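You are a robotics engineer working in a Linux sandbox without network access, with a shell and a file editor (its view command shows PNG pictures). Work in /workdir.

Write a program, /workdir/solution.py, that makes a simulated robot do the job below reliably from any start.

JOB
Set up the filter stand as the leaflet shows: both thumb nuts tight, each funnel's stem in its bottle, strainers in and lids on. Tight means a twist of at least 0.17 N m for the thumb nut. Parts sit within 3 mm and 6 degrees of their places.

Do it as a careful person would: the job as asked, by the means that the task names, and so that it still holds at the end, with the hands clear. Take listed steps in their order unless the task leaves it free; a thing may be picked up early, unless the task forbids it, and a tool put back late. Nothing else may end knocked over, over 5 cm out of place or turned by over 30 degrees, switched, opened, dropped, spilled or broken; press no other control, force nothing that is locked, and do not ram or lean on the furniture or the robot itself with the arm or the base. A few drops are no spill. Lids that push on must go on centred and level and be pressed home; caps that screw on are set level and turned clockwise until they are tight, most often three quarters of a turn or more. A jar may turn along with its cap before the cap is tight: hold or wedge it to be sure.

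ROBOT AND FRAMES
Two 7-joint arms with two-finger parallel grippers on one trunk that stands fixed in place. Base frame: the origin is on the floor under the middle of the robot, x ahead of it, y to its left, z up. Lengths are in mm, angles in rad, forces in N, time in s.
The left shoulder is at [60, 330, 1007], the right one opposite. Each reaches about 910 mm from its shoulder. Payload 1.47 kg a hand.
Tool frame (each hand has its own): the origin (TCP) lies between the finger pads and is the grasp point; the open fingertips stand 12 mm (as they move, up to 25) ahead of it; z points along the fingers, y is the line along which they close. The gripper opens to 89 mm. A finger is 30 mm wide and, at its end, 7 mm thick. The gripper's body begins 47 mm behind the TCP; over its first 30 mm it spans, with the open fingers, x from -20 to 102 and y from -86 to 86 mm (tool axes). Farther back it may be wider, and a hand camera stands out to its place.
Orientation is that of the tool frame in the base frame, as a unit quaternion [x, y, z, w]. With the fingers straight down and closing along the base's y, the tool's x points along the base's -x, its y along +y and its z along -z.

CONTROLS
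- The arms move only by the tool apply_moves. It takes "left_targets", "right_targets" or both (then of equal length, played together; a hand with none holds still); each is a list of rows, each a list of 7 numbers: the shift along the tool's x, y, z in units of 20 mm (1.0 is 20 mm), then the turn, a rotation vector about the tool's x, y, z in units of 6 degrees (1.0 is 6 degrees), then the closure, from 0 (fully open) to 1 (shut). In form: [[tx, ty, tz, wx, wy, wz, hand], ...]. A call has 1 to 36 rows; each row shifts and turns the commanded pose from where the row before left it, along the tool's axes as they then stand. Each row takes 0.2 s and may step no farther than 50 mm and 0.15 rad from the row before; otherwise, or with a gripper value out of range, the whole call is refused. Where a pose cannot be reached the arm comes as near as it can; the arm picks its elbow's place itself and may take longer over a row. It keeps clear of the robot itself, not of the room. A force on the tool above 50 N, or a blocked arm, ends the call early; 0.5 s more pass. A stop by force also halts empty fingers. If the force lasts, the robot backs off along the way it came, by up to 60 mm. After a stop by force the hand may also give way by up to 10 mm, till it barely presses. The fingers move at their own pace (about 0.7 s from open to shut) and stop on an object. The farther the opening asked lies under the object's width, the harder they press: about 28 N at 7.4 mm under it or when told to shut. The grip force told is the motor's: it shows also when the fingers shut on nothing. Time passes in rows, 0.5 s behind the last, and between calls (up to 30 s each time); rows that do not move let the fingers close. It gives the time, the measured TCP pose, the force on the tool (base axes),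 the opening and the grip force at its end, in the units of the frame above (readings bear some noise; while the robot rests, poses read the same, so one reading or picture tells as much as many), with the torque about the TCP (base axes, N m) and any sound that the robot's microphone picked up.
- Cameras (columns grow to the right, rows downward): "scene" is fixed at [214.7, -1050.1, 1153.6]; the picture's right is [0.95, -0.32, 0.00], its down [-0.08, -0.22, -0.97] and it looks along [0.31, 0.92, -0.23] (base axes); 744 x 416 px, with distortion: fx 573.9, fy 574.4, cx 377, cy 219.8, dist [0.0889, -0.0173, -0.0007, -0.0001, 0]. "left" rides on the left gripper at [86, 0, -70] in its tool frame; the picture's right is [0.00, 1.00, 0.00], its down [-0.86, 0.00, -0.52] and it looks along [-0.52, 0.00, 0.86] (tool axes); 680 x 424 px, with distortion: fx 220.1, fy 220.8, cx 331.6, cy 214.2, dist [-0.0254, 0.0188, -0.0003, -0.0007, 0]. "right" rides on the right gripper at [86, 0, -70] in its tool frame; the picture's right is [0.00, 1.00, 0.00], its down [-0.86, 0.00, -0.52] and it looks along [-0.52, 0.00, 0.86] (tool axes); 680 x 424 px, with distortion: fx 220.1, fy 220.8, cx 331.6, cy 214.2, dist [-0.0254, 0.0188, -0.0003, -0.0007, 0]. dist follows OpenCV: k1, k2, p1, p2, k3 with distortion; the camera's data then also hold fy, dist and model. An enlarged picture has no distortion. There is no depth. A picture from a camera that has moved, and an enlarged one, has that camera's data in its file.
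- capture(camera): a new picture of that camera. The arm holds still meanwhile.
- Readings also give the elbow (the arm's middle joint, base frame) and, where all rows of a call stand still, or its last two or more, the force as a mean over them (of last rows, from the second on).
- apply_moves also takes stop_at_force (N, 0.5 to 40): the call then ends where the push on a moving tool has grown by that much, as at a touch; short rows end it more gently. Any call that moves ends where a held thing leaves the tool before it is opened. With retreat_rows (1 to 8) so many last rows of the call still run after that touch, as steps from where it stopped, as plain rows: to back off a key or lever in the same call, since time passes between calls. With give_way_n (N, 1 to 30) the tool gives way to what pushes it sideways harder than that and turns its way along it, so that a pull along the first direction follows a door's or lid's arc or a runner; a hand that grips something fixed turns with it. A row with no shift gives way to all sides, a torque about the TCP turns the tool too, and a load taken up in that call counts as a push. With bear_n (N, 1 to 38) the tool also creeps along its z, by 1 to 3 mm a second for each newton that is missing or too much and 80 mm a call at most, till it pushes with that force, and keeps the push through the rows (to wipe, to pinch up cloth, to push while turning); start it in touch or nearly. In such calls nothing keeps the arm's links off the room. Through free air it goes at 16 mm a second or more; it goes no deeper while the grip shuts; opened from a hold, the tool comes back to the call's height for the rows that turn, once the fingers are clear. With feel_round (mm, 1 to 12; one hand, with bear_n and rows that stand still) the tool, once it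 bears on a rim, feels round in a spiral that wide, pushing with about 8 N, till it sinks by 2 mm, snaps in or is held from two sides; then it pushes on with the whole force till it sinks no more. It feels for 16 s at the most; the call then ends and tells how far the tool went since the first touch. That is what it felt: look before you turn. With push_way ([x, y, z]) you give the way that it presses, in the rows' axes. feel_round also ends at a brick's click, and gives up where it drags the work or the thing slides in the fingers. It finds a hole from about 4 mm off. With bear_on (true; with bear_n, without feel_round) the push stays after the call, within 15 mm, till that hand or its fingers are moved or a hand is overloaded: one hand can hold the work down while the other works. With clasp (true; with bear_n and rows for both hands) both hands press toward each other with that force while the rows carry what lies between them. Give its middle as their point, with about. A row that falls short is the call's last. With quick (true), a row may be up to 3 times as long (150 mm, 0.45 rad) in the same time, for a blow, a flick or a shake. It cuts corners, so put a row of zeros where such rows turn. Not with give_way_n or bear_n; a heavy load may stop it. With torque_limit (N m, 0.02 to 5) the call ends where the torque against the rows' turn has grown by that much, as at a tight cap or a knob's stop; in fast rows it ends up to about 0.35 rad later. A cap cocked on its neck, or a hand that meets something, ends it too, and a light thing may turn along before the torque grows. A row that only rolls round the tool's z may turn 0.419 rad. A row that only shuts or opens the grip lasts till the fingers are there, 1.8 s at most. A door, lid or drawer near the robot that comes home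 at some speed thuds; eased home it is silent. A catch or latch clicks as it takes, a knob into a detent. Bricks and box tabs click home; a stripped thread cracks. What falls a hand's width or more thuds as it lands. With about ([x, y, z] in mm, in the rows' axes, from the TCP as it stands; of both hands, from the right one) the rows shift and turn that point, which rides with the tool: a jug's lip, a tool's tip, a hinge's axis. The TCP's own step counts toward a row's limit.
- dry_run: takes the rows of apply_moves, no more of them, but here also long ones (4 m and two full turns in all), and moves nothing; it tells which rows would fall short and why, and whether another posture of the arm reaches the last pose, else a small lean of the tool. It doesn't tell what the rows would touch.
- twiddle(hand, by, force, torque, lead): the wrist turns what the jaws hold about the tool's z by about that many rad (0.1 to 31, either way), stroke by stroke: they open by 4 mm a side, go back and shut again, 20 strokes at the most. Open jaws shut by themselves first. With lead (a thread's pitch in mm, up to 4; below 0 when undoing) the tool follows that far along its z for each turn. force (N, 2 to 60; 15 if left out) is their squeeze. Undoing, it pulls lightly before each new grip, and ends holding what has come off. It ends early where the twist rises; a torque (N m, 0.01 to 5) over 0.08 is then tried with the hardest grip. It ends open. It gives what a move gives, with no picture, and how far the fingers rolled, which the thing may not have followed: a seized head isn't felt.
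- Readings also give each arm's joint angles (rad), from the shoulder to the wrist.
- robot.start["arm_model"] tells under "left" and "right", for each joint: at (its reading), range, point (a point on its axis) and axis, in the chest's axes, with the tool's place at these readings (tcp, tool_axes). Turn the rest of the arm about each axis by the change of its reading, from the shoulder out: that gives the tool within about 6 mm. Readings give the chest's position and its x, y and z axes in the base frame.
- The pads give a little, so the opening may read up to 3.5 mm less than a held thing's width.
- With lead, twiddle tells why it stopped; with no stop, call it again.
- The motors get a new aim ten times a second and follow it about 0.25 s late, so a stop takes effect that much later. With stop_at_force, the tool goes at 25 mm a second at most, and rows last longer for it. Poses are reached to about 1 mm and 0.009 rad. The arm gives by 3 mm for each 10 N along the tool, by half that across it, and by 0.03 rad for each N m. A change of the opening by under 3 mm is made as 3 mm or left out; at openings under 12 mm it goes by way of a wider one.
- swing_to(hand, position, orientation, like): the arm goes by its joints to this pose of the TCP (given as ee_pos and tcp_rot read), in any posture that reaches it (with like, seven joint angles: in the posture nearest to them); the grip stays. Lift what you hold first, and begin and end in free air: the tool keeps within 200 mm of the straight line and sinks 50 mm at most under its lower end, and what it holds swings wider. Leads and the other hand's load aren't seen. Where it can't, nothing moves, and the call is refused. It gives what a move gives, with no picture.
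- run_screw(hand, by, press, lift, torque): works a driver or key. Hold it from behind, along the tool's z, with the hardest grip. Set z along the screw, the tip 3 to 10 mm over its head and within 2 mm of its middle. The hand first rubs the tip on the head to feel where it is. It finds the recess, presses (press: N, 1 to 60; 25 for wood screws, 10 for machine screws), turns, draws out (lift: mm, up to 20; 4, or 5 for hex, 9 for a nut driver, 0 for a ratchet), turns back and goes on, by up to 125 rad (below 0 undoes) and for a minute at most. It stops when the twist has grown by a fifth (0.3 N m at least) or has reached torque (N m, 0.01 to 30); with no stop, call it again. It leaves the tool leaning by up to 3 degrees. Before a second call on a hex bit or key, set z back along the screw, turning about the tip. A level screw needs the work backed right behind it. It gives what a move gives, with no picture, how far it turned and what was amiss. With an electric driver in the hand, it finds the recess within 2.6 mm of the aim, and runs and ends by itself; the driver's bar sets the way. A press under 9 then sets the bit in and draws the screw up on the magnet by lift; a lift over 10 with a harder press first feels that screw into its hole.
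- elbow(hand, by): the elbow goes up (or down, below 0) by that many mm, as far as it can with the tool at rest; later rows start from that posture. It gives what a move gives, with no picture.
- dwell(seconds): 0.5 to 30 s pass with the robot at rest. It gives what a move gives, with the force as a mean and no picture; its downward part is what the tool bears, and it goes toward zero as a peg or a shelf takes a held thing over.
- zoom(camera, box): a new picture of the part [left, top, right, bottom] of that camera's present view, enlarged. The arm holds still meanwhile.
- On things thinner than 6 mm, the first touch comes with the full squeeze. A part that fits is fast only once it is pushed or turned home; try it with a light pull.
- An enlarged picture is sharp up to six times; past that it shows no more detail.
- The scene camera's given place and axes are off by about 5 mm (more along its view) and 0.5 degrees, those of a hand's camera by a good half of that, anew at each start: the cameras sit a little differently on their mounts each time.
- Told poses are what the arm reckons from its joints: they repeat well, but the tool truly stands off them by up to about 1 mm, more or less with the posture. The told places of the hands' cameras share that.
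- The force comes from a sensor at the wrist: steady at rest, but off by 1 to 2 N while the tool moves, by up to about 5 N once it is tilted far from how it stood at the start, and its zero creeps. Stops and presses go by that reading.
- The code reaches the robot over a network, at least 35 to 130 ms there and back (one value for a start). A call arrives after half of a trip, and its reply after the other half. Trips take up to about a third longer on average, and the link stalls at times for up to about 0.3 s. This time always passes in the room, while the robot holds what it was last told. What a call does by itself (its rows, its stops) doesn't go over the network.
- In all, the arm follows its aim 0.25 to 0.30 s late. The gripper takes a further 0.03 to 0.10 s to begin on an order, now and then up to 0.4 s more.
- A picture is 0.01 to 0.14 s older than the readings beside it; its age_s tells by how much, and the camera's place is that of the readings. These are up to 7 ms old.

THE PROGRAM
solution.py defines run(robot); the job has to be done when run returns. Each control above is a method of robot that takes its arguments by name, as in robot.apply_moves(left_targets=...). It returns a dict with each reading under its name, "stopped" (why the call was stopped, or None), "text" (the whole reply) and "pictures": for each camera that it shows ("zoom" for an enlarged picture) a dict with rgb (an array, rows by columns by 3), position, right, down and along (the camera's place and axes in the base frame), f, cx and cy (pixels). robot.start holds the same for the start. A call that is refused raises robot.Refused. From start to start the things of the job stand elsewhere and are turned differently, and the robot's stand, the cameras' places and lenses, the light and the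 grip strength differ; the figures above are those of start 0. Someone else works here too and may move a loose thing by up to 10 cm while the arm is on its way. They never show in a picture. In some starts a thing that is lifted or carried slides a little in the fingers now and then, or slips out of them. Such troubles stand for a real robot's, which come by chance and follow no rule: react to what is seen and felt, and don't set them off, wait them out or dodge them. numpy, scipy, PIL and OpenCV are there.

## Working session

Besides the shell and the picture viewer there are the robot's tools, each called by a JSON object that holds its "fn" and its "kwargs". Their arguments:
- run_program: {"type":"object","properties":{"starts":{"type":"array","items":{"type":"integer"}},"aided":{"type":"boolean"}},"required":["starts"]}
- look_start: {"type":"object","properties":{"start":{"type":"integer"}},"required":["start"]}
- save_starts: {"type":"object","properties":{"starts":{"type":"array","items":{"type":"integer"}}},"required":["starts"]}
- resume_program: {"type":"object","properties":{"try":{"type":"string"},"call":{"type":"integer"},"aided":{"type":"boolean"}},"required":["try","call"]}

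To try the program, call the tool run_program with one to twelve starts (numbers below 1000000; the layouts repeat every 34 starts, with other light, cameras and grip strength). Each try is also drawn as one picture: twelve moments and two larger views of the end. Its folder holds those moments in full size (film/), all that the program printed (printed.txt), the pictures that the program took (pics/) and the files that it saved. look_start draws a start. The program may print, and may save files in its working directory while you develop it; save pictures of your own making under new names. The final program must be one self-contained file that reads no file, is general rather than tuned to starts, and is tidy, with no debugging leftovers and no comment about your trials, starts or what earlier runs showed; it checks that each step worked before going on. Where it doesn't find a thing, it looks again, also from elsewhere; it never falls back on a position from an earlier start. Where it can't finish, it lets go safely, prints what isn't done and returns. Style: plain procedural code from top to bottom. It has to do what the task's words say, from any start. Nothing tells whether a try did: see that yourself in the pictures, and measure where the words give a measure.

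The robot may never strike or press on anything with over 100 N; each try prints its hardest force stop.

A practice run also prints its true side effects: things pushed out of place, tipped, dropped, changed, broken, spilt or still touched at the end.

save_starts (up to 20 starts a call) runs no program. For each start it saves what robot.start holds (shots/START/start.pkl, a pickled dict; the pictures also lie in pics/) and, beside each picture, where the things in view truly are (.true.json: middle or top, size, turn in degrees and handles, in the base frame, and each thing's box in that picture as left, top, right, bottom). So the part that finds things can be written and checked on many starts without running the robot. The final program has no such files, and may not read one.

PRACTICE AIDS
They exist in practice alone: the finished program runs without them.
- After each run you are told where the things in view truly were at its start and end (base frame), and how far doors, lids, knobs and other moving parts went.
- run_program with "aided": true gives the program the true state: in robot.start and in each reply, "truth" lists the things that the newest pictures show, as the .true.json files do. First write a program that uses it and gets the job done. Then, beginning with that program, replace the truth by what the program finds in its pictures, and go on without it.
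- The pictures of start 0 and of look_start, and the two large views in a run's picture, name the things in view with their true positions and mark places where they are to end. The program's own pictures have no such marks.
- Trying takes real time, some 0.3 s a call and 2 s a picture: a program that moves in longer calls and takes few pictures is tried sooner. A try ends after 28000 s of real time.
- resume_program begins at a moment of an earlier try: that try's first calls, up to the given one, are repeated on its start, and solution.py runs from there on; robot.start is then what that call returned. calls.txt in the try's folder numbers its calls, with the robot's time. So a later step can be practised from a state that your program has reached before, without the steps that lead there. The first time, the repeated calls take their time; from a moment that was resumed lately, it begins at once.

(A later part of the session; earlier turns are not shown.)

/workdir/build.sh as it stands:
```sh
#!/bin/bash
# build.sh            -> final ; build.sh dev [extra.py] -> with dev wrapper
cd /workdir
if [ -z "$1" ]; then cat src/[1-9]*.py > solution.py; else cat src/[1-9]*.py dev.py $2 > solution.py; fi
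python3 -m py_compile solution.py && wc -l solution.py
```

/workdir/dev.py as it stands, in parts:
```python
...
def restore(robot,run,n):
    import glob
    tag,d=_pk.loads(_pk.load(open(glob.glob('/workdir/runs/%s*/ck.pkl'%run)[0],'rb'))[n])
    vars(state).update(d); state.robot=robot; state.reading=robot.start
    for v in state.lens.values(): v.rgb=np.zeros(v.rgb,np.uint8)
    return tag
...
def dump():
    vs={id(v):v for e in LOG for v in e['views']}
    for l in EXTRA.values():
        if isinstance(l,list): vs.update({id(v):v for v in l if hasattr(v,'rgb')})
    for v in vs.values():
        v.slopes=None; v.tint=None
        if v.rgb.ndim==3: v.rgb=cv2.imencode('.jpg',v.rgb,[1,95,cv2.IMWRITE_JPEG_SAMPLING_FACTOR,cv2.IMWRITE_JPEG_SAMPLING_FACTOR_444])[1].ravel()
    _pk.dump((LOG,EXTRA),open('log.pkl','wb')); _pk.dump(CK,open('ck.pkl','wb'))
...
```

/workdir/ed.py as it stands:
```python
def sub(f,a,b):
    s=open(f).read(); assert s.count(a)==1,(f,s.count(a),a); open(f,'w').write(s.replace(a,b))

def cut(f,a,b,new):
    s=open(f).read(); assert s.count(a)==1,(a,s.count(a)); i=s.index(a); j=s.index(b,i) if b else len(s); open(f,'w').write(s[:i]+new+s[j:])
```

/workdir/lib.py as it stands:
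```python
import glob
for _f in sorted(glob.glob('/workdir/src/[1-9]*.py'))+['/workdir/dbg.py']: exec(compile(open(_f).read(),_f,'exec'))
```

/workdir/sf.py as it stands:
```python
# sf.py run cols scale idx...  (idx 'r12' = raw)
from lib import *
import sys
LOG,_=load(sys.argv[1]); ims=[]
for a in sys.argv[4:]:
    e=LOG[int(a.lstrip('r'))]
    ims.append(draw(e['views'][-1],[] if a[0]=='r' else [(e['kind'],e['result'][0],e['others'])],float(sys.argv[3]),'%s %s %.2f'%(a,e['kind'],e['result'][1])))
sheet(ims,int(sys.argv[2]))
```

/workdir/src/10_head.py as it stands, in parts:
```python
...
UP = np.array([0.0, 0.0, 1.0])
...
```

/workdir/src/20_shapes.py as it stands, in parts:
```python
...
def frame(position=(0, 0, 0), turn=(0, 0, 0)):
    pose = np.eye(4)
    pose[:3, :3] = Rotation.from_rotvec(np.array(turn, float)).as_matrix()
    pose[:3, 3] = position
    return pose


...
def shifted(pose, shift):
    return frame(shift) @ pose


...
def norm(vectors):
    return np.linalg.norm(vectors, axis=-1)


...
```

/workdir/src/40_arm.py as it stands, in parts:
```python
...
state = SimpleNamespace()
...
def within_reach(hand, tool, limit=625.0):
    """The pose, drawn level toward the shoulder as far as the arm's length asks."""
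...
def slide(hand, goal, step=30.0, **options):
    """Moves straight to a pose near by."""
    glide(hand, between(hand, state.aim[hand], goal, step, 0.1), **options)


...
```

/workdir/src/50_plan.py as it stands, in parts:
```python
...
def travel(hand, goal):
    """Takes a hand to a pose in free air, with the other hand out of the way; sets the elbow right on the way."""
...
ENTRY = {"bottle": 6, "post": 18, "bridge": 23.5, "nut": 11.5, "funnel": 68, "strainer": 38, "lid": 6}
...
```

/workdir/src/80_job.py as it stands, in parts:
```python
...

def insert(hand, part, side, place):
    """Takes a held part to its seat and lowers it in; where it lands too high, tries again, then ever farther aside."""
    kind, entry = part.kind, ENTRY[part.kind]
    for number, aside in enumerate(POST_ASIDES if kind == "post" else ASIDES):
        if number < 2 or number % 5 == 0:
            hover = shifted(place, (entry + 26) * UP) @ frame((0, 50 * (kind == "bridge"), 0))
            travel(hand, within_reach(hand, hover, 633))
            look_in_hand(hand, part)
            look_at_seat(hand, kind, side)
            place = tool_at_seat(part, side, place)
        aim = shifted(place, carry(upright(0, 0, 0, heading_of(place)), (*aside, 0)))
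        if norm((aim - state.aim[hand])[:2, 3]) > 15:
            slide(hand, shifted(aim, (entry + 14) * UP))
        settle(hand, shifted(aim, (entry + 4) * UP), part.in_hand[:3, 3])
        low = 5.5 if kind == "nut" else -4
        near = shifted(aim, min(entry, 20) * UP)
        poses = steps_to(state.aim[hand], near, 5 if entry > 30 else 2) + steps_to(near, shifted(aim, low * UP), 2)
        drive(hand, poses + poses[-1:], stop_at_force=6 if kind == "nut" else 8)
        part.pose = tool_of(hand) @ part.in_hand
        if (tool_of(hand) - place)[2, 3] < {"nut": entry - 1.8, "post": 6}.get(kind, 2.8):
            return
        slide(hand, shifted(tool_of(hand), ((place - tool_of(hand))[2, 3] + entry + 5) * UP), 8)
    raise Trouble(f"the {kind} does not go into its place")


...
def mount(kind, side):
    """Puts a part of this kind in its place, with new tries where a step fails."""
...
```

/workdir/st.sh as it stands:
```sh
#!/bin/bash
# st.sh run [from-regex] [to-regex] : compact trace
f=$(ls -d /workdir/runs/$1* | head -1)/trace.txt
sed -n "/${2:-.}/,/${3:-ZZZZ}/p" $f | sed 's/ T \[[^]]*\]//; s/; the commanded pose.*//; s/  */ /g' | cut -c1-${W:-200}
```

```bash
cd /workdir && W=190 ./st.sh 014 "===== post" "#180" | grep -v "travel\|swivel" | head -150
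```

```text
===== post -1 @76
 grip right tilt 24 along 0 head 89 -12 0.2s
 fit41 @78 seen_loose post [ 700.39 -169.81 746. ] r[ -0. -0. -90.02] d [ 1.2 -1.1 0. ] s 0.55 n 342
 #79 109s take r 2 [700.7, -174.1, 950.6] F [0.1, -0.1, -0.7] w 29.9 0.1 Ey -349 J [-0.2 0.7 0.4 1.2 0.1 1.2 -1.5] 
 #80 113s take r 15 [700.2, -174.8, 883.6] F [0.0, 0.0, -0.4] w 29.9 0.1 Ey -352 J [-0.2 0.7 0.4 1.4 0.1 1. -1.5] 
 fit42 @81 seen_loose post [ 700.44 -169.31 746. ] r[ 0. 0. -89.51] d [ 0.1 0.5 -0. ] s 0.53 n 401
 #82 114s settle r 2 [700.8, -173.9, 883.7] F [-0.2, 0.0, -0.4] w 29.9 0.0 Ey -353 J [-0.2 0.7 0.4 1.4 0.1 1. -1.5] 
 #83 116s set_opening r 4 [700.8, -173.8, 883.8] F [0.1, -0.1, -0.5] w 14.1 24.6 Ey -353 J [-0.2 0.7 0.4 1.4 0.1 1. -1.5] 
 #84 117s take r 5 [700.4, -173.3, 921.4] F [0.0, -0.1, -1.2] w 14.1 25.8 Ey -351 J [-0.2 0.7 0.4 1.3 0.1 1.1 -1.5] 
 fit43 @86 look_in_hand post [762.76 -75.41 791.84] r[ 0.37 0.44 168.57] d [-0. -0.1 2.5] s 0.36 n 426
 fit44 @86 look_in_hand post [760.85 -74.71 787.48] r[ 0.35 0.24 168.57] d [-1.9 0.6 -1.9] s 0.69 n 412
 inhand [-2.62 -0.59 0.92] [-0.16 0. -0.07]
 fit45 @87 look_at_seat base [675.66 -56.83 740. ] r[ 0. 0. 168.38] d [-0.5 0.7 0. ] s 0.58 n 464
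 fit46 @87 look_at_seat base [675.66 -56.84 740. ] r[ 0. 0. 168.38] d [-0.5 0.7 0. ] s 0.58 n 464
 #88 124s settle r 2 [759.5, -75.3, 906.9] F [0.3, 0.0, -0.8] w 14.1 25.4 Ey -222 J [ 0.5 0.8 -0.1 1.2 -0.2 0.8 0.7] 
 #89 125s settle r 2 [759.6, -75.2, 907.2] F [0.2, 0.0, -0.9] w 14.1 24.9 Ey -222 J [ 0.5 0.8 -0.1 1.2 -0.2 0.8 0.7] 
 #90 126s settle r 2 [759.2, -74.2, 907.8] F [0.2, 0.0, -0.9] w 14.1 25.4 Ey -220 J [ 0.5 0.8 -0.1 1.2 -0.2 0.8 0.7] 
 #91 128s insert r 15 [759.6, -74.7, 899.8] F [0.2, 0.0, -0.8] w 14.1 25.5 Ey -221 J [ 0.5 0.8 -0.1 1.2 -0.2 0.8 0.7] ["stopped in row 11 (right hand): the force on the tool changed by as mu
 #92 130s insert r 3 [759.3, -74.8, 908.9] F [0.1, 0.0, -1.0] w 14.1 25.0 Ey -221 J [ 0.5 0.8 -0.1 1.2 -0.2 0.8 0.7] 
 fit47 @94 look_in_hand post [760.8 -75.16 787.81] r[ 0.54 0.32 168.12] d [ 0. 0. -1.2] s 0.58 n 412
 fit48 @94 look_in_hand post [760.21 -74.97 786.82] r[ 0.53 0.28 168.12] d [-0.6 0.2 -2.2] s 0.60 n 413
 inhand [-0.47 -0.35 1.06] [-0.14 0. -0.06]
 fit49 @95 look_at_seat base [675.86 -56.47 740. ] r[ 0. 0. 168.29] d [0.2 0.4 0. ] s 0.62 n 468
 fit50 @95 look_at_seat base [675.86 -56.46 740. ] r[ 0. 0. 168.28] d [0.2 0.4 0. ] s 0.61 n 468
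 #96 132s settle r 2 [760.5, -74.8, 908.2] F [0.1, -0.1, -1.3] w 14.1 24.8 Ey -221 J [ 0.5 0.8 -0.1 1.2 -0.2 0.8 0.7] 
 #97 134s settle r 2 [760.3, -74.6, 909.2] F [0.2, -0.1, -1.1] w 14.1 25.1 Ey -222 J [ 0.5 0.8 -0.1 1.2 -0.2 0.8 0.7] 
 #98 134s settle r 2 [761.1, -74.9, 908.7] F [0.2, 0.0, -0.8] w 14.1 24.9 Ey -221 J [ 0.5 0.8 -0.1 1.2 -0.2 0.8 0.7] 
 #99 138s insert r 14 [760.1, -74.7, 883.7] F [-0.3, 0.0, -0.1] w 14.1 25.5 Ey -220 J [ 0.5 0.8 -0.1 1.2 -0.2 0.8 0.7] 
 depth [ 1.24 -0.09 -3.16]
 #100 139s let_go r 2 [760.2, -75.4, 884.4] F [0.1, 0.1, -0.9] w 14.1 25.4 Ey -220 J [ 0.5 0.8 -0.1 1.2 -0.2 0.8 0.7] 
 #101 140s set_opening r 3 [760.2, -75.3, 884.5] F [0.1, 0.0, 0.0] w 23.1 0.1 Ey -220 J [ 0.5 0.8 -0.1 1.2 -0.2 0.8 0.7] 
 #102 143s let_go r 8 [760.2, -75.0, 951.6] F [0.2, 0.0, -0.1] w 23.1 0.2 Ey -225 J [ 0.5 0.8 -0.1 1.1 -0.2 0.9 0.7] 
 #103 144s sits_well r 2 [760.2, -75.2, 972.6] F [0.2, 0.0, 0.1] w 23.1 0.0 Ey -225 J [ 0.5 0.7 -0.1 1.1 -0.2 1. 0.7] 
 fit51 @104 sits_well post [762.67 -74.54 746. ] r[ 0. 0. 168.51] d [-0.6 -0.1 0. ] s 0.63 n 335
===== post 1 @104
 grip right tilt 0 along 0 head -1 -12 0.1s
 fit52 @106 seen_loose post [ 698.4 -228.38 746. ] r[ -0. -0. -91.49] d [0.3 0.1 0. ] s 0.72 n 404
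 #107 147s take r 2 [697.9, -228.6, 946.0] F [0.2, 0.2, -0.3] w 29.9 0.0 Ey -295 J [ 0.2 0.6 -0. 1.2 0. 1.3 0.2] 
 #108 151s take r 15 [698.8, -228.9, 879.3] F [0.3, -0.2, -0.1] w 29.9 0.2 Ey -294 J [ 0.2 0.7 -0. 1.3 0. 1.1 0.2] 
 fit53 @109 seen_loose post [ 698.23 -228.45 746. ] r[ -0. -0. -90.48] d [-0.2 -0.1 -0. ] s 0.60 n 394
 #110 152s settle r 2 [698.6, -228.6, 879.3] F [0.1, 0.0, -0.2] w 29.9 0.2 Ey -294 J [ 0.2 0.7 -0. 1.3 0. 1.1 0.2] 
 #111 154s set_opening r 4 [698.6, -228.6, 879.2] F [0.1, 0.1, -0.2] w 14.1 24.0 Ey -294 J [ 0.2 0.7 -0. 1.3 0. 1.1 0.2] 
 #112 156s take r 5 [698.2, -228.9, 917.5] F [0.0, -0.1, -1.1] w 14.1 24.2 Ey -295 J [ 0.2 0.7 -0. 1.3 0. 1.2 0.2] 
 fit54 @114 look_in_hand post [589.39 -39. 789.12] r[ -0.47 -0.25 -101.72] d [0.1 0.3 0. ] s 0.44 n 395
 fit55 @114 look_in_hand post [586.75 -38.1 787.5 ] r[ -0.33 -0.13 -101.72] d [-2.6 1.2 -1.6] s 0.54 n 397
 inhand [-2.77 -0.8 1.6 ] [-0.07 0. -0. ]
 fit56 @115 look_at_seat base [676.03 -57.01 740. ] r[ 0. 0. 168.3] d [ 0.2 -0.5 0. ] s 0.69 n 374
 fit57 @115 look_at_seat base [676.04 -57.01 740. ] r[ 0. 0. 168.3] d [ 0.2 -0.5 0. ] s 0.69 n 374
 #116 161s settle r 2 [592.7, -40.1, 902.7] F [0.2, 0.0, -0.9] w 14.1 24.1 Ey -241 J [ 0.5 0.5 0. 1.5 -0. 1.1 0.7] 
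 #117 163s insert r 14 [593.2, -40.1, 897.0] F [0.1, 0.0, 0.1] w 14.1 24.2 Ey -242 J [ 0.5 0.5 0. 1.5 -0. 1.1 0.7] ["stopped in row 7 (right hand): the force on the tool changed by as much a
 #118 164s insert r 2 [592.5, -40.7, 903.9] F [0.2, -0.1, -1.0] w 14.1 24.1 Ey -244 J [ 0.5 0.5 0. 1.5 -0. 1.1 0.7] 
 fit58 @120 look_in_hand post [590.12 -40.39 790.35] r[ -0.19 -0.17 -101.72] d [-0. -0.1 -0.1] s 0.53 n 397
 fit59 @120 look_in_hand post [589.9 -40.34 790.23] r[ -0.19 -0.17 -101.72] d [-0.2 -0.1 -0.3] s 0.53 n 397
 inhand [-0. 0.02 0.14] [-0.05 0. -0. ]
 fit60 @121 look_at_seat base [676.01 -57.13 740. ] r[ 0. 0. 168.31] d [-0. -0.1 0. ] s 0.71 n 342
 fit61 @121 look_at_seat base [676.01 -57.13 740. ] r[ 0. 0. 168.31] d [-0. -0.1 0. ] s 0.71 n 340
 #122 167s settle r 2 [593.3, -40.7, 902.5] F [0.1, 0.0, -1.0] w 14.1 24.3 Ey -242 J [ 0.5 0.5 0. 1.5 -0. 1.1 0.7] 
 #123 168s settle r 2 [593.9, -41.0, 903.1] F [0.3, 0.1, -1.1] w 14.1 24.4 Ey -244 J [ 0.5 0.5 0. 1.5 -0. 1.1 0.7] 
 #124 170s insert r 15 [594.1, -41.0, 897.2] F [-0.1, -0.2, 0.3] w 14.1 24.4 Ey -242 J [ 0.5 0.5 0. 1.5 -0. 1.1 0.7] ["stopped in row 8 (right hand): the force on the tool changed by as much
 #125 171s insert r 2 [593.7, -41.1, 904.2] F [0.1, 0.0, -1.0] w 14.1 24.1 Ey -244 J [ 0.5 0.5 0. 1.5 -0. 1.1 0.7] 
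 #126 172s settle r 2 [591.9, -40.2, 903.0] F [0.0, 0.0, -1.0] w 14.1 24.4 Ey -244 J [ 0.5 0.5 0. 1.5 -0. 1.1 0.7] 
 #127 173s settle r 2 [592.0, -40.3, 903.0] F [0.1, 0.1, -1.1] w 14.1 24.5 Ey -244 J [ 0.5 0.5 0. 1.5 -0. 1.1 0.7] 
 #128 174s settle r 2 [590.9, -40.8, 902.6] F [0.1, 0.2, -1.1] w 14.1 24.4 Ey -242 J [ 0.5 0.5 0. 1.5 -0. 1.1 0.7] 
 #129 178s insert r 14 [591.2, -40.0, 879.4] F [-1.1, -0.2, 3.0] w 14.1 24.2 Ey -240 J [ 0.5 0.5 0. 1.6 -0. 1. 0.7] 
 depth [-2.15 0.26 -1.53]
 #130 178s let_go r 2 [591.1, -40.1, 879.5] F [-0.1, 0.1, 0.3] w 14.1 24.7 Ey -240 J [ 0.5 0.5 0. 1.6 -0. 1. 0.7] 
 #131 180s set_opening r 3 [591.1, -40.1, 879.4] F [0.1, 0.1, 0.0] w 23.1 0.0 Ey -240 J [ 0.5 0.5 0. 1.6 -0. 1. 0.7] 
 #132 182s let_go r 8 [590.9, -39.8, 947.9] F [0.0, 0.1, -0.2] w 23.1 0.0 Ey -246 J [ 0.5 0.5 0. 1.5 -0. 1.2 0.7] 
 #133 183s sits_well r 2 [591.3, -39.9, 967.8] F [0.0, 0.1, -0.2] w 23.1 0.1 Ey -247 J [ 0.5 0.5 0. 1.4 -0. 1.3 0.7] 
 fit62 @134 sits_well post [590.02 -39.41 746. ] r[ -0. -0. -101.72] d [ 2.3 -0.4 0. ] s 0.53 n 410
===== bridge -1 @134
 grip right tilt 8 along 0 head 89 -12 0.1s
 fit63 @136 seen_loose bridge [ 495.13 -161.8 744.89] r[ 2.45 -2.09 88.93] d [ 1.3 -1.8 -0.3] s 0.54 n 1446
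 #137 189s take r 2 [495.2, -166.1, 785.5] F [-0.1, -0.1, -0.4] w 74.4 0.1 Ey -301 J [ 0.2 0.3 0.1 2.3 0.3 0.5 -1.5] 
 #138 191s take r 5 [495.0, -166.0, 769.9] F [-0.1, 0.2, -0.1] w 74.4 0.0 Ey -299 J [ 0.2 0.3 0.2 2.3 0.3 0.5 -1.5] 
 fit64 @139 seen_loose bridge [ 495.23 -162. 744.99] r[ 2.36 -2.1 88.93] d [ 0.1 -0.2 0.1] s 0.50 n 1378
 #140 193s set_opening r 4 [494.5, -166.0, 770.1] F [0.0, 0.2, 1.0] w 58.1 23.0 Ey -298 J [ 0.2 0.3 0.2 2.3 0.3 0.5 -1.5] 
 #141 194s take r 3 [495.7, -166.4, 788.1] F [0.0, 0.0, -1.4] w 58.1 23.6 Ey -301 J [ 0.2 0.3 0.1 2.3 0.3 0.5 -1.5] 
 fit65 @143 look_in_hand bridge [ 665.61 -105.37 941.25] r[ -0.22 0.07 -11.68] d [-0.6 1. 0. ] s 0.52 n 1310
 fit66 @143 look_in_hand bridge [ 665.61 -105.37 941.25] r[ -0.25 0.08 -11.68] d [-0.6 1. 0. ] s 0.52 n 1310
 inhand [-0.78 -0.9 -0.14] [-0.24 -0.17 -0.18]
 fit67 @144 look_at_seat post [762.68 -74.82 746. ] r[ 0. 0. 168.52] d [-0.1 0.3 0. ] s 0.36 n 249
 fit68 @144 look_at_seat post [762.68 -74.83 746. ] r[ 0. 0. 168.52] d [-0.1 0.3 0. ] s 0.36 n 249
 #145 201s insert r 3 [674.6, -57.3, 954.8] F [0.1, -0.1, -1.2] w 58.1 23.7 Ey -238 J [ 0.4 0.6 0. 1.2 -0.1 1.2 0.7] 
 #146 202s settle r 2 [674.7, -57.6, 945.1] F [0.1, 0.0, -1.2] w 58.1 24.0 Ey -238 J [ 0.4 0.6 0. 1.2 -0.1 1.2 0.7] 
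 #147 203s settle r 2 [674.6, -57.6, 945.1] F [0.0, 0.0, -1.2] w 58.1 23.1 Ey -238 J [ 0.4 0.6 0. 1.2 -0.1 1.2 0.7] 
 #148 204s settle r 2 [674.6, -57.6, 945.1] F [0.1, 0.0, -1.1] w 58.1 23.3 Ey -238 J [ 0.4 0.6 0. 1.2 -0.1 1.2 0.7] 
 #149 208s insert r 17 [674.4, -57.8, 918.0] F [-0.4, -0.4, 4.6] w 58.1 23.8 Ey -237 J [ 0.4 0.7 0. 1.3 -0.1 1.1 0.7] 
 depth [ 0.16 -0.22 0.25]
 #150 209s let_go r 2 [673.5, -57.8, 918.0] F [0.0, 0.0, -1.2] w 58.1 23.6 Ey -237 J [ 0.4 0.7 0. 1.3 -0.1 1.1 0.7] 
 #151 210s set_opening r 3 [673.5, -57.8, 918.1] F [-0.1, 0.1, -0.2] w 67.5 0.0 Ey -237 J [ 0.4 0.7 0. 1.3 -0.1 1.1 0.7] 
 #152 212s let_go r 3 [673.8, -57.6, 934.7] F [0.2, 0.0, -0.3] w 67.5 0.0 Ey -236 J [ 0.4 0.6 0. 1.3 -0.1 1.1 0.7] 
 #153 213s sits_well r 2 [673.9, -56.9, 955.2] F [0.0, 0.0, -0.2] w 67.5 0.1 Ey -238 J [ 0.4 0.6 0. 1.2 -0.1 1.2 0.7] 
 fit69 @154 sits_well bridge [675.3 -57.16 892.5 ] r[ 0. 0. -11.69] d [-1.1 0. 0. ] s 0.48 n 1406
 fit70 @154 sits_well bridge [675.44 -57.2 892.56] r[ -0.06 0.47 -11.67] d [-1. -0. 0.1] s 0.55 n 1402
===== nut -1 @154
 grip right tilt 32 along 0 head 59 65 0.4s
 fit71 @156 seen_loose nut [ 652.4 -168.74 766. ] r[ -0. -0. -91.07] d [ 0.3 -1.3 0. ] s 0.62 n 173
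 #157 218s take r 2 [648.4, -175.5, 814.3] F [-0.2, -0.1, -0.2] w 39.6 0.1 Ey -352 J [-0.2 0.5 0.5 2. 0.6 0.4 -1.4] 
 #158 220s take r 5 [648.6, -175.3, 796.5] F [-0.3, -0.2, -0.6] w 39.6 0.1 Ey -351 J [-0.2 0.6 0.4 2. 0.6 0.3 -1.5] 
 fit72 @159 seen_loose nut [ 652.59 -168.66 766. ] r[ -0. -0. -91.07] d [0.2 0.1 0. ] s 0.56 n 171
 #160 222s set_opening r 4 [648.7, -175.1, 796.8] F [-0.2, 0.1, -0.2] w 24.9 26.0 Ey -351 J [-0.2 0.6 0.4 2. 0.6 0.3 -1.5] 
 #161 223s take r 3 [648.2, -175.0, 814.3] F [-0.2, -0.1, -0.6] w 24.9 26.2 Ey -348 J [-0.2 0.5 0.4 2. 0.6 0.4 -1.4] 
 fit73 @163 look_in_hand nut [760.98 -74.3 940.92] r[ -0.13 0.07 -85.1 ] d [-1.4 0.2 -0.1] s 0.65 n 171
 fit74 @163 look_in_hand nut [760.98 -74.35 940.82] r[ -0.16 -0.04 -85.06] d [-1.4 0.2 -0.2] s 0.66 n 171
 inhand [-0.21 -1.34 0.02] [-0.03 -0.53 0. ]
 fit75 @164 look_at_seat post [762.68 -74.82 746. ] r[ 0. 0. 168.52] d [0. 0. 0.] s 0.00 n 0
 fit76 @164 look_at_seat post [762.68 -74.82 746. ] r[ 0. 0. 168.52] d [0. 0. 0.] s 0.00 n 0
!! With a nut: the place for the nut is not seen.
 #166 235s free_hands r 27 [649.0, -174.8, 796.5] F [-1.0, 0.1, 2.1] w 24.9 25.4 Ey -353 J [-0.2 0.6 0.5 2. 0.6 0.3 -1.4] 
 #167 236s let_go r 2 [649.1, -174.8, 796.5] F [-0.6, 0.0, 1.9] w 24.9 26.0 Ey -352 J [-0.2 0.6 0.5 2. 0.6 0.3 -1.4] 
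 #168 237s set_opening r 3 [648.9, -174.8, 795.5] F [-0.2, 0.1, -0.6] w 32.8 0.0 Ey -354 J [-0.2 0.6 0.5 2. 0.6 0.3 -1.4] 
 #169 238s let_go r 3 [648.8, -175.1, 812.6] F [-0.1, 0.0, -0.5] w 32.8 0.1 Ey -352 J [-0.2 0.5 0.5 2. 0.6 0.4 -1.4] 
 grip right tilt 32 along 0 head 59 65 0.4s
 fit77 @171 seen_loose nut [ 651.49 -167.64 765.58] r[ -0.41 -0.21 -91.05] d [-0.1 0.3 0. ] s 0.63 n 171
 #172 241s take r 2 [648.7, -174.0, 813.5] F [-0.2, 0.1, -0.5] w 40.0 0.0 Ey -351 J [-0.2 0.5 0.5 2. 0.6 0.4 -1.4] 
 #173 242s take r 5 [648.1, -173.8, 796.0] F [-0.1, 0.1, -0.5] w 40.0 0.2 Ey -354 J [-0.2 0.6 0.5 2. 0.6 0.3 -1.4] 
 fit78 @174 seen_loose nut [ 651.89 -167.79 765.58] r[ -0.41 -0.21 -91.05] d [ 0.4 -0.1 0. ] s 0.57 n 171
 #175 245s set_opening r 4 [647.7, -173.9, 796.0] F [0.3, -0.5, -0.4] w 24.9 24.8 Ey -353 J [-0.2 0.6 0.5 2. 0.6 0.3 -1.4] 
 #176 246s take r 3 [648.1, -173.7, 814.2] F [0.0, 0.1, -0.6] w 24.9 24.6 Ey -350 J [-0.2 0.5 0.5 2. 0.6 0.4 -1.4] 
 fit79 @178 look_in_hand nut [760.56 -74.63 941.75] r[ -0.41 0.3 -84.95] d [-1.8 -0.4 0.4] s 0.64 n 171
 fit80 @178 look_in_hand nut [760.55 -74.61 941.78] r[ -0.41 0.43 -85.07] d [-1.8 -0.3 0.4] s 0.64 n 171
 inhand [-0.74 -1.36 -0.89] [ 0.28 0.08 -0. ]
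 fit81 @179 look_at_seat post [762.68 -74.82 746. ] r[ 0. 0. 168.52] d [0. 0. 0.] s 0.00 n 0
 fit82 @179 look_at_seat post [762.68 -74.82 746. ] r[ 0. 0. 168.52] d [0. 0. 0.] s 0.00 n 0
!! With a nut: the place for the nut is not seen.
```

```bash
cd /workdir && python3 sf.py 014 2 0.9 44 r44 55 r55 75 r75
```

```text
(no output)
```

View /workdir/v/a.png

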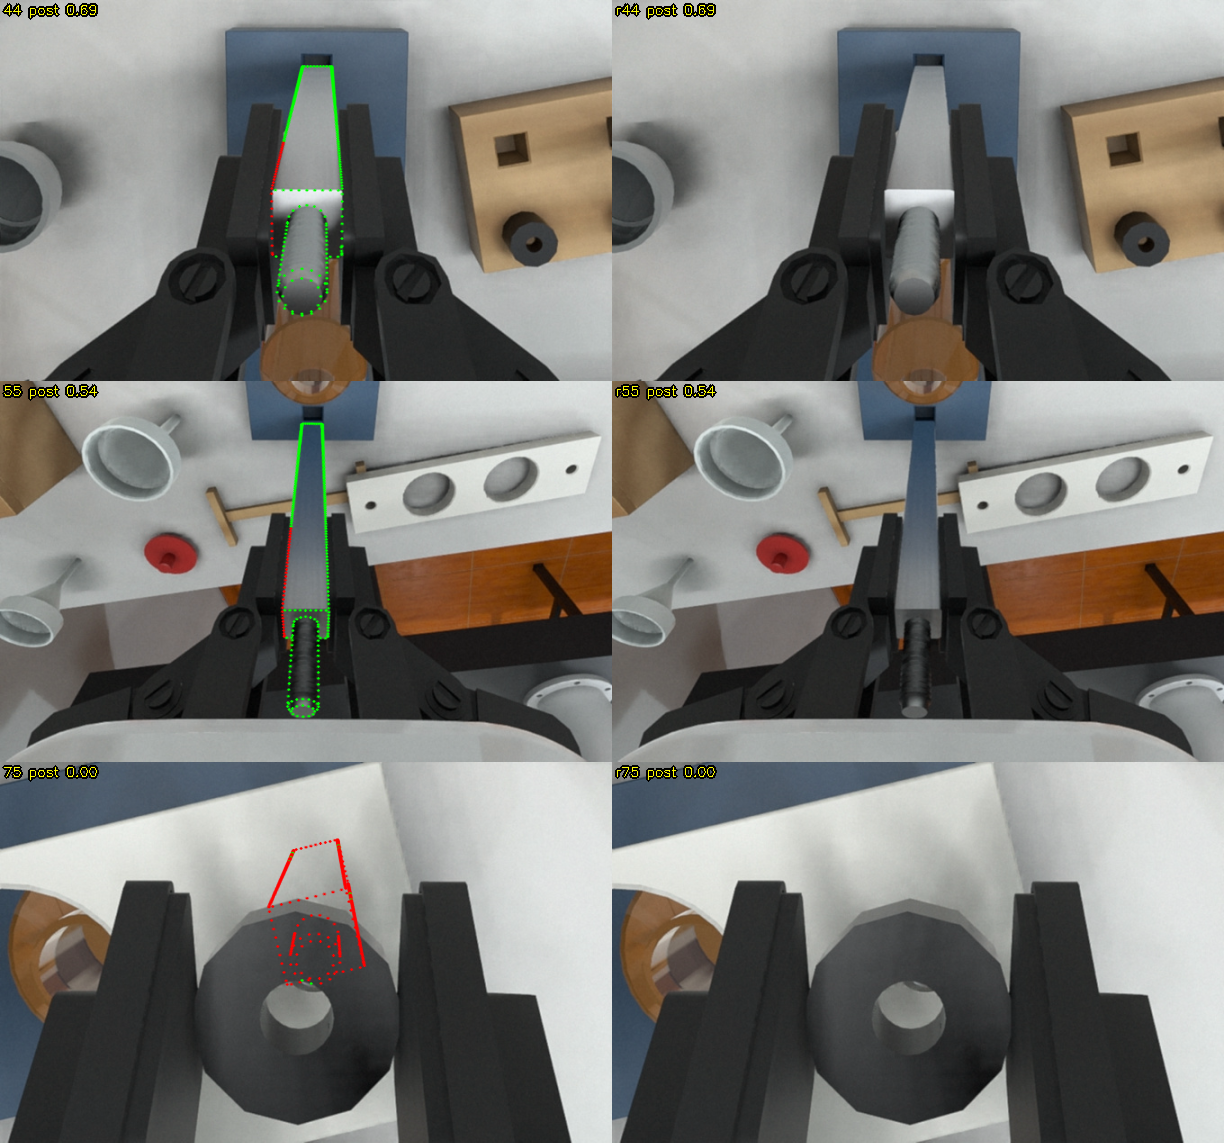

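```bash
cd /workdir && cat > /tmp/e.py <<'EOF'
from ed import *
sub('src/80_job.py','''            hover = shifted(place, (entry + 26) * UP) @ frame((0, 50 * (kind == "bridge"), 0))
            travel(hand, within_reach(hand, hover, 633))
''','''            travel(hand, within_reach(hand, hover_over(kind, place), 633))
''')
sub('src/80_job.py','''def insert(hand''','''def hover_over(kind, place):
    """The tool's pose over a place from which the camera sees the seat past the held part."""
    back = 0 if kind in ("bottle", "post", "bridge") else 70 * place[:3, 2] * (1, 1, 0)
    return shifted(place, (ENTRY[kind] + 26) * UP - back) @ frame((0, 50 * (kind == "bridge"), 0))


def insert(hand''')
sub('src/80_job.py','''        if norm((aim - state.aim[hand])[:2, 3]) > 15:
            slide(hand, shifted(aim, (entry + 14) * UP))
''','''        if norm((aim - state.aim[hand])[:2, 3]) > 15:
            slide(hand, shifted(aim, (entry + 20) * UP))
''')
EOF
python3 /tmp/e.py && cat > x1.py <<'EOF'

def run(robot):
    try:
        tag=restore(robot,'014',154)
        mount('nut',-1); mount('nut',1)
    finally: dump()
EOF
./build.sh dev x1.py
```

```text
1422 solution.py
```

{"fn": "resume_program", "kwargs": {"try": "014_start1", "call": 154}}

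```text
start 1: the program crashed; ended at 698 s after 378 calls; force stops 0; side effects: none; picture: runs/015_start1/film.png
truly, at the start (base frame, mm): filter stand base middle [679.0, -57.0, 752.0], turned 168.0 degrees; funnel bridge middle [497.0, -161.0, 751.0], turned -91.0 degrees; square post middle [702.0, -169.0, 831.0], turned -91.0 degrees; catch bottle middle [488.0, -319.0, 786.0], turned -25.0 degrees; plastic funnel middle [605.0, 73.0, 781.0], turned 176.0 degrees; cone strainer middle [635.0, 427.0, 765.0], turned -166.0 degrees; strainer lid middle [546.0, 393.0, 754.0], turned 101.0 degrees; square post middle [701.0, -229.0, 831.0], turned -91.0 degrees; catch bottle middle [781.0, -276.0, 786.0], turned -78.0 degrees; plastic funnel middle [472.0, 248.0, 781.0], turned -26.0 degrees; cone strainer middle [736.0, 91.0, 765.0], turned -172.0 degrees; strainer lid middle [465.0, 139.0, 754.0], turned -90.0 degrees; thumb nut middle [655.0, -168.0, 772.0], turned -91.0 degrees; thumb nut middle [654.0, -228.0, 772.0], turned -91.0 degrees; bridge rest middle [500.0, 0.0, 745.0], turned -90.0 degrees; funnel rack middle [660.0, 250.0, 779.0], turned -90.0 degrees
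truly, at the end (base frame, mm): filter stand base middle [679.0, -57.0, 752.0], turned 168.0 degrees; funnel bridge middle [617.0, -14.0, 820.0], turned 127.0 degrees; square post middle [710.0, -72.0, 824.0], turned 123.0 degrees; catch bottle middle [644.0, -48.0, 805.0], turned -8.0 degrees; plastic funnel middle [605.0, 73.0, 781.0], turned 176.0 degrees; cone strainer middle [635.0, 427.0, 765.0], turned -166.0 degrees; strainer lid middle [546.0, 393.0, 754.0], turned 101.0 degrees; square post middle [589.0, -42.0, 831.0], turned -102.0 degrees; catch bottle middle [693.0, -18.0, 787.0], turned -149.0 degrees; plastic funnel middle [472.0, 248.0, 781.0], turned -26.0 degrees; cone strainer middle [736.0, 91.0, 765.0], turned -172.0 degrees; strainer lid middle [465.0, 139.0, 754.0], turned -90.0 degrees; thumb nut middle [648.0, -68.0, 885.0], turned 24.0 degrees; thumb nut middle [653.0, -227.0, 772.0], turned -90.0 degrees; tube connector middle [470.0, -463.0, 746.0], turned 180.0 degrees; tube connector middle [507.0, -441.0, 746.0], turned 180.0 degrees
@240 The nut does not sit well.
@294 With a nut: the right hand met something: stopped in row 2 (right hand): the arm was blocked (hand on something outside); the commanded pose is now the measured one.
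@375 With a nut: the nut is not found.
@451 With a nut: the nut is not found.
@530 With a nut: the nut is not found.
Traceback (most recent call last):
  File "solution.py", line 1421, in run
    mount('nut',-1); mount('nut',1)
    ~~~~~^^^^^^^^^^
  File "solution.py", line 1398, in mount
    trace('=====',kind,side,'@%d'%state.n); checkpoint(('mount',kind,side)); _mount(kind,side)
                                                                             ~~~~~~^^^^^^^^^^^
  File "solution.py", line 1297, in mount
    raise Trouble(f"a {kind} could not be put in its place")
<run_path>.Trouble: a nut could not be put in its place
```

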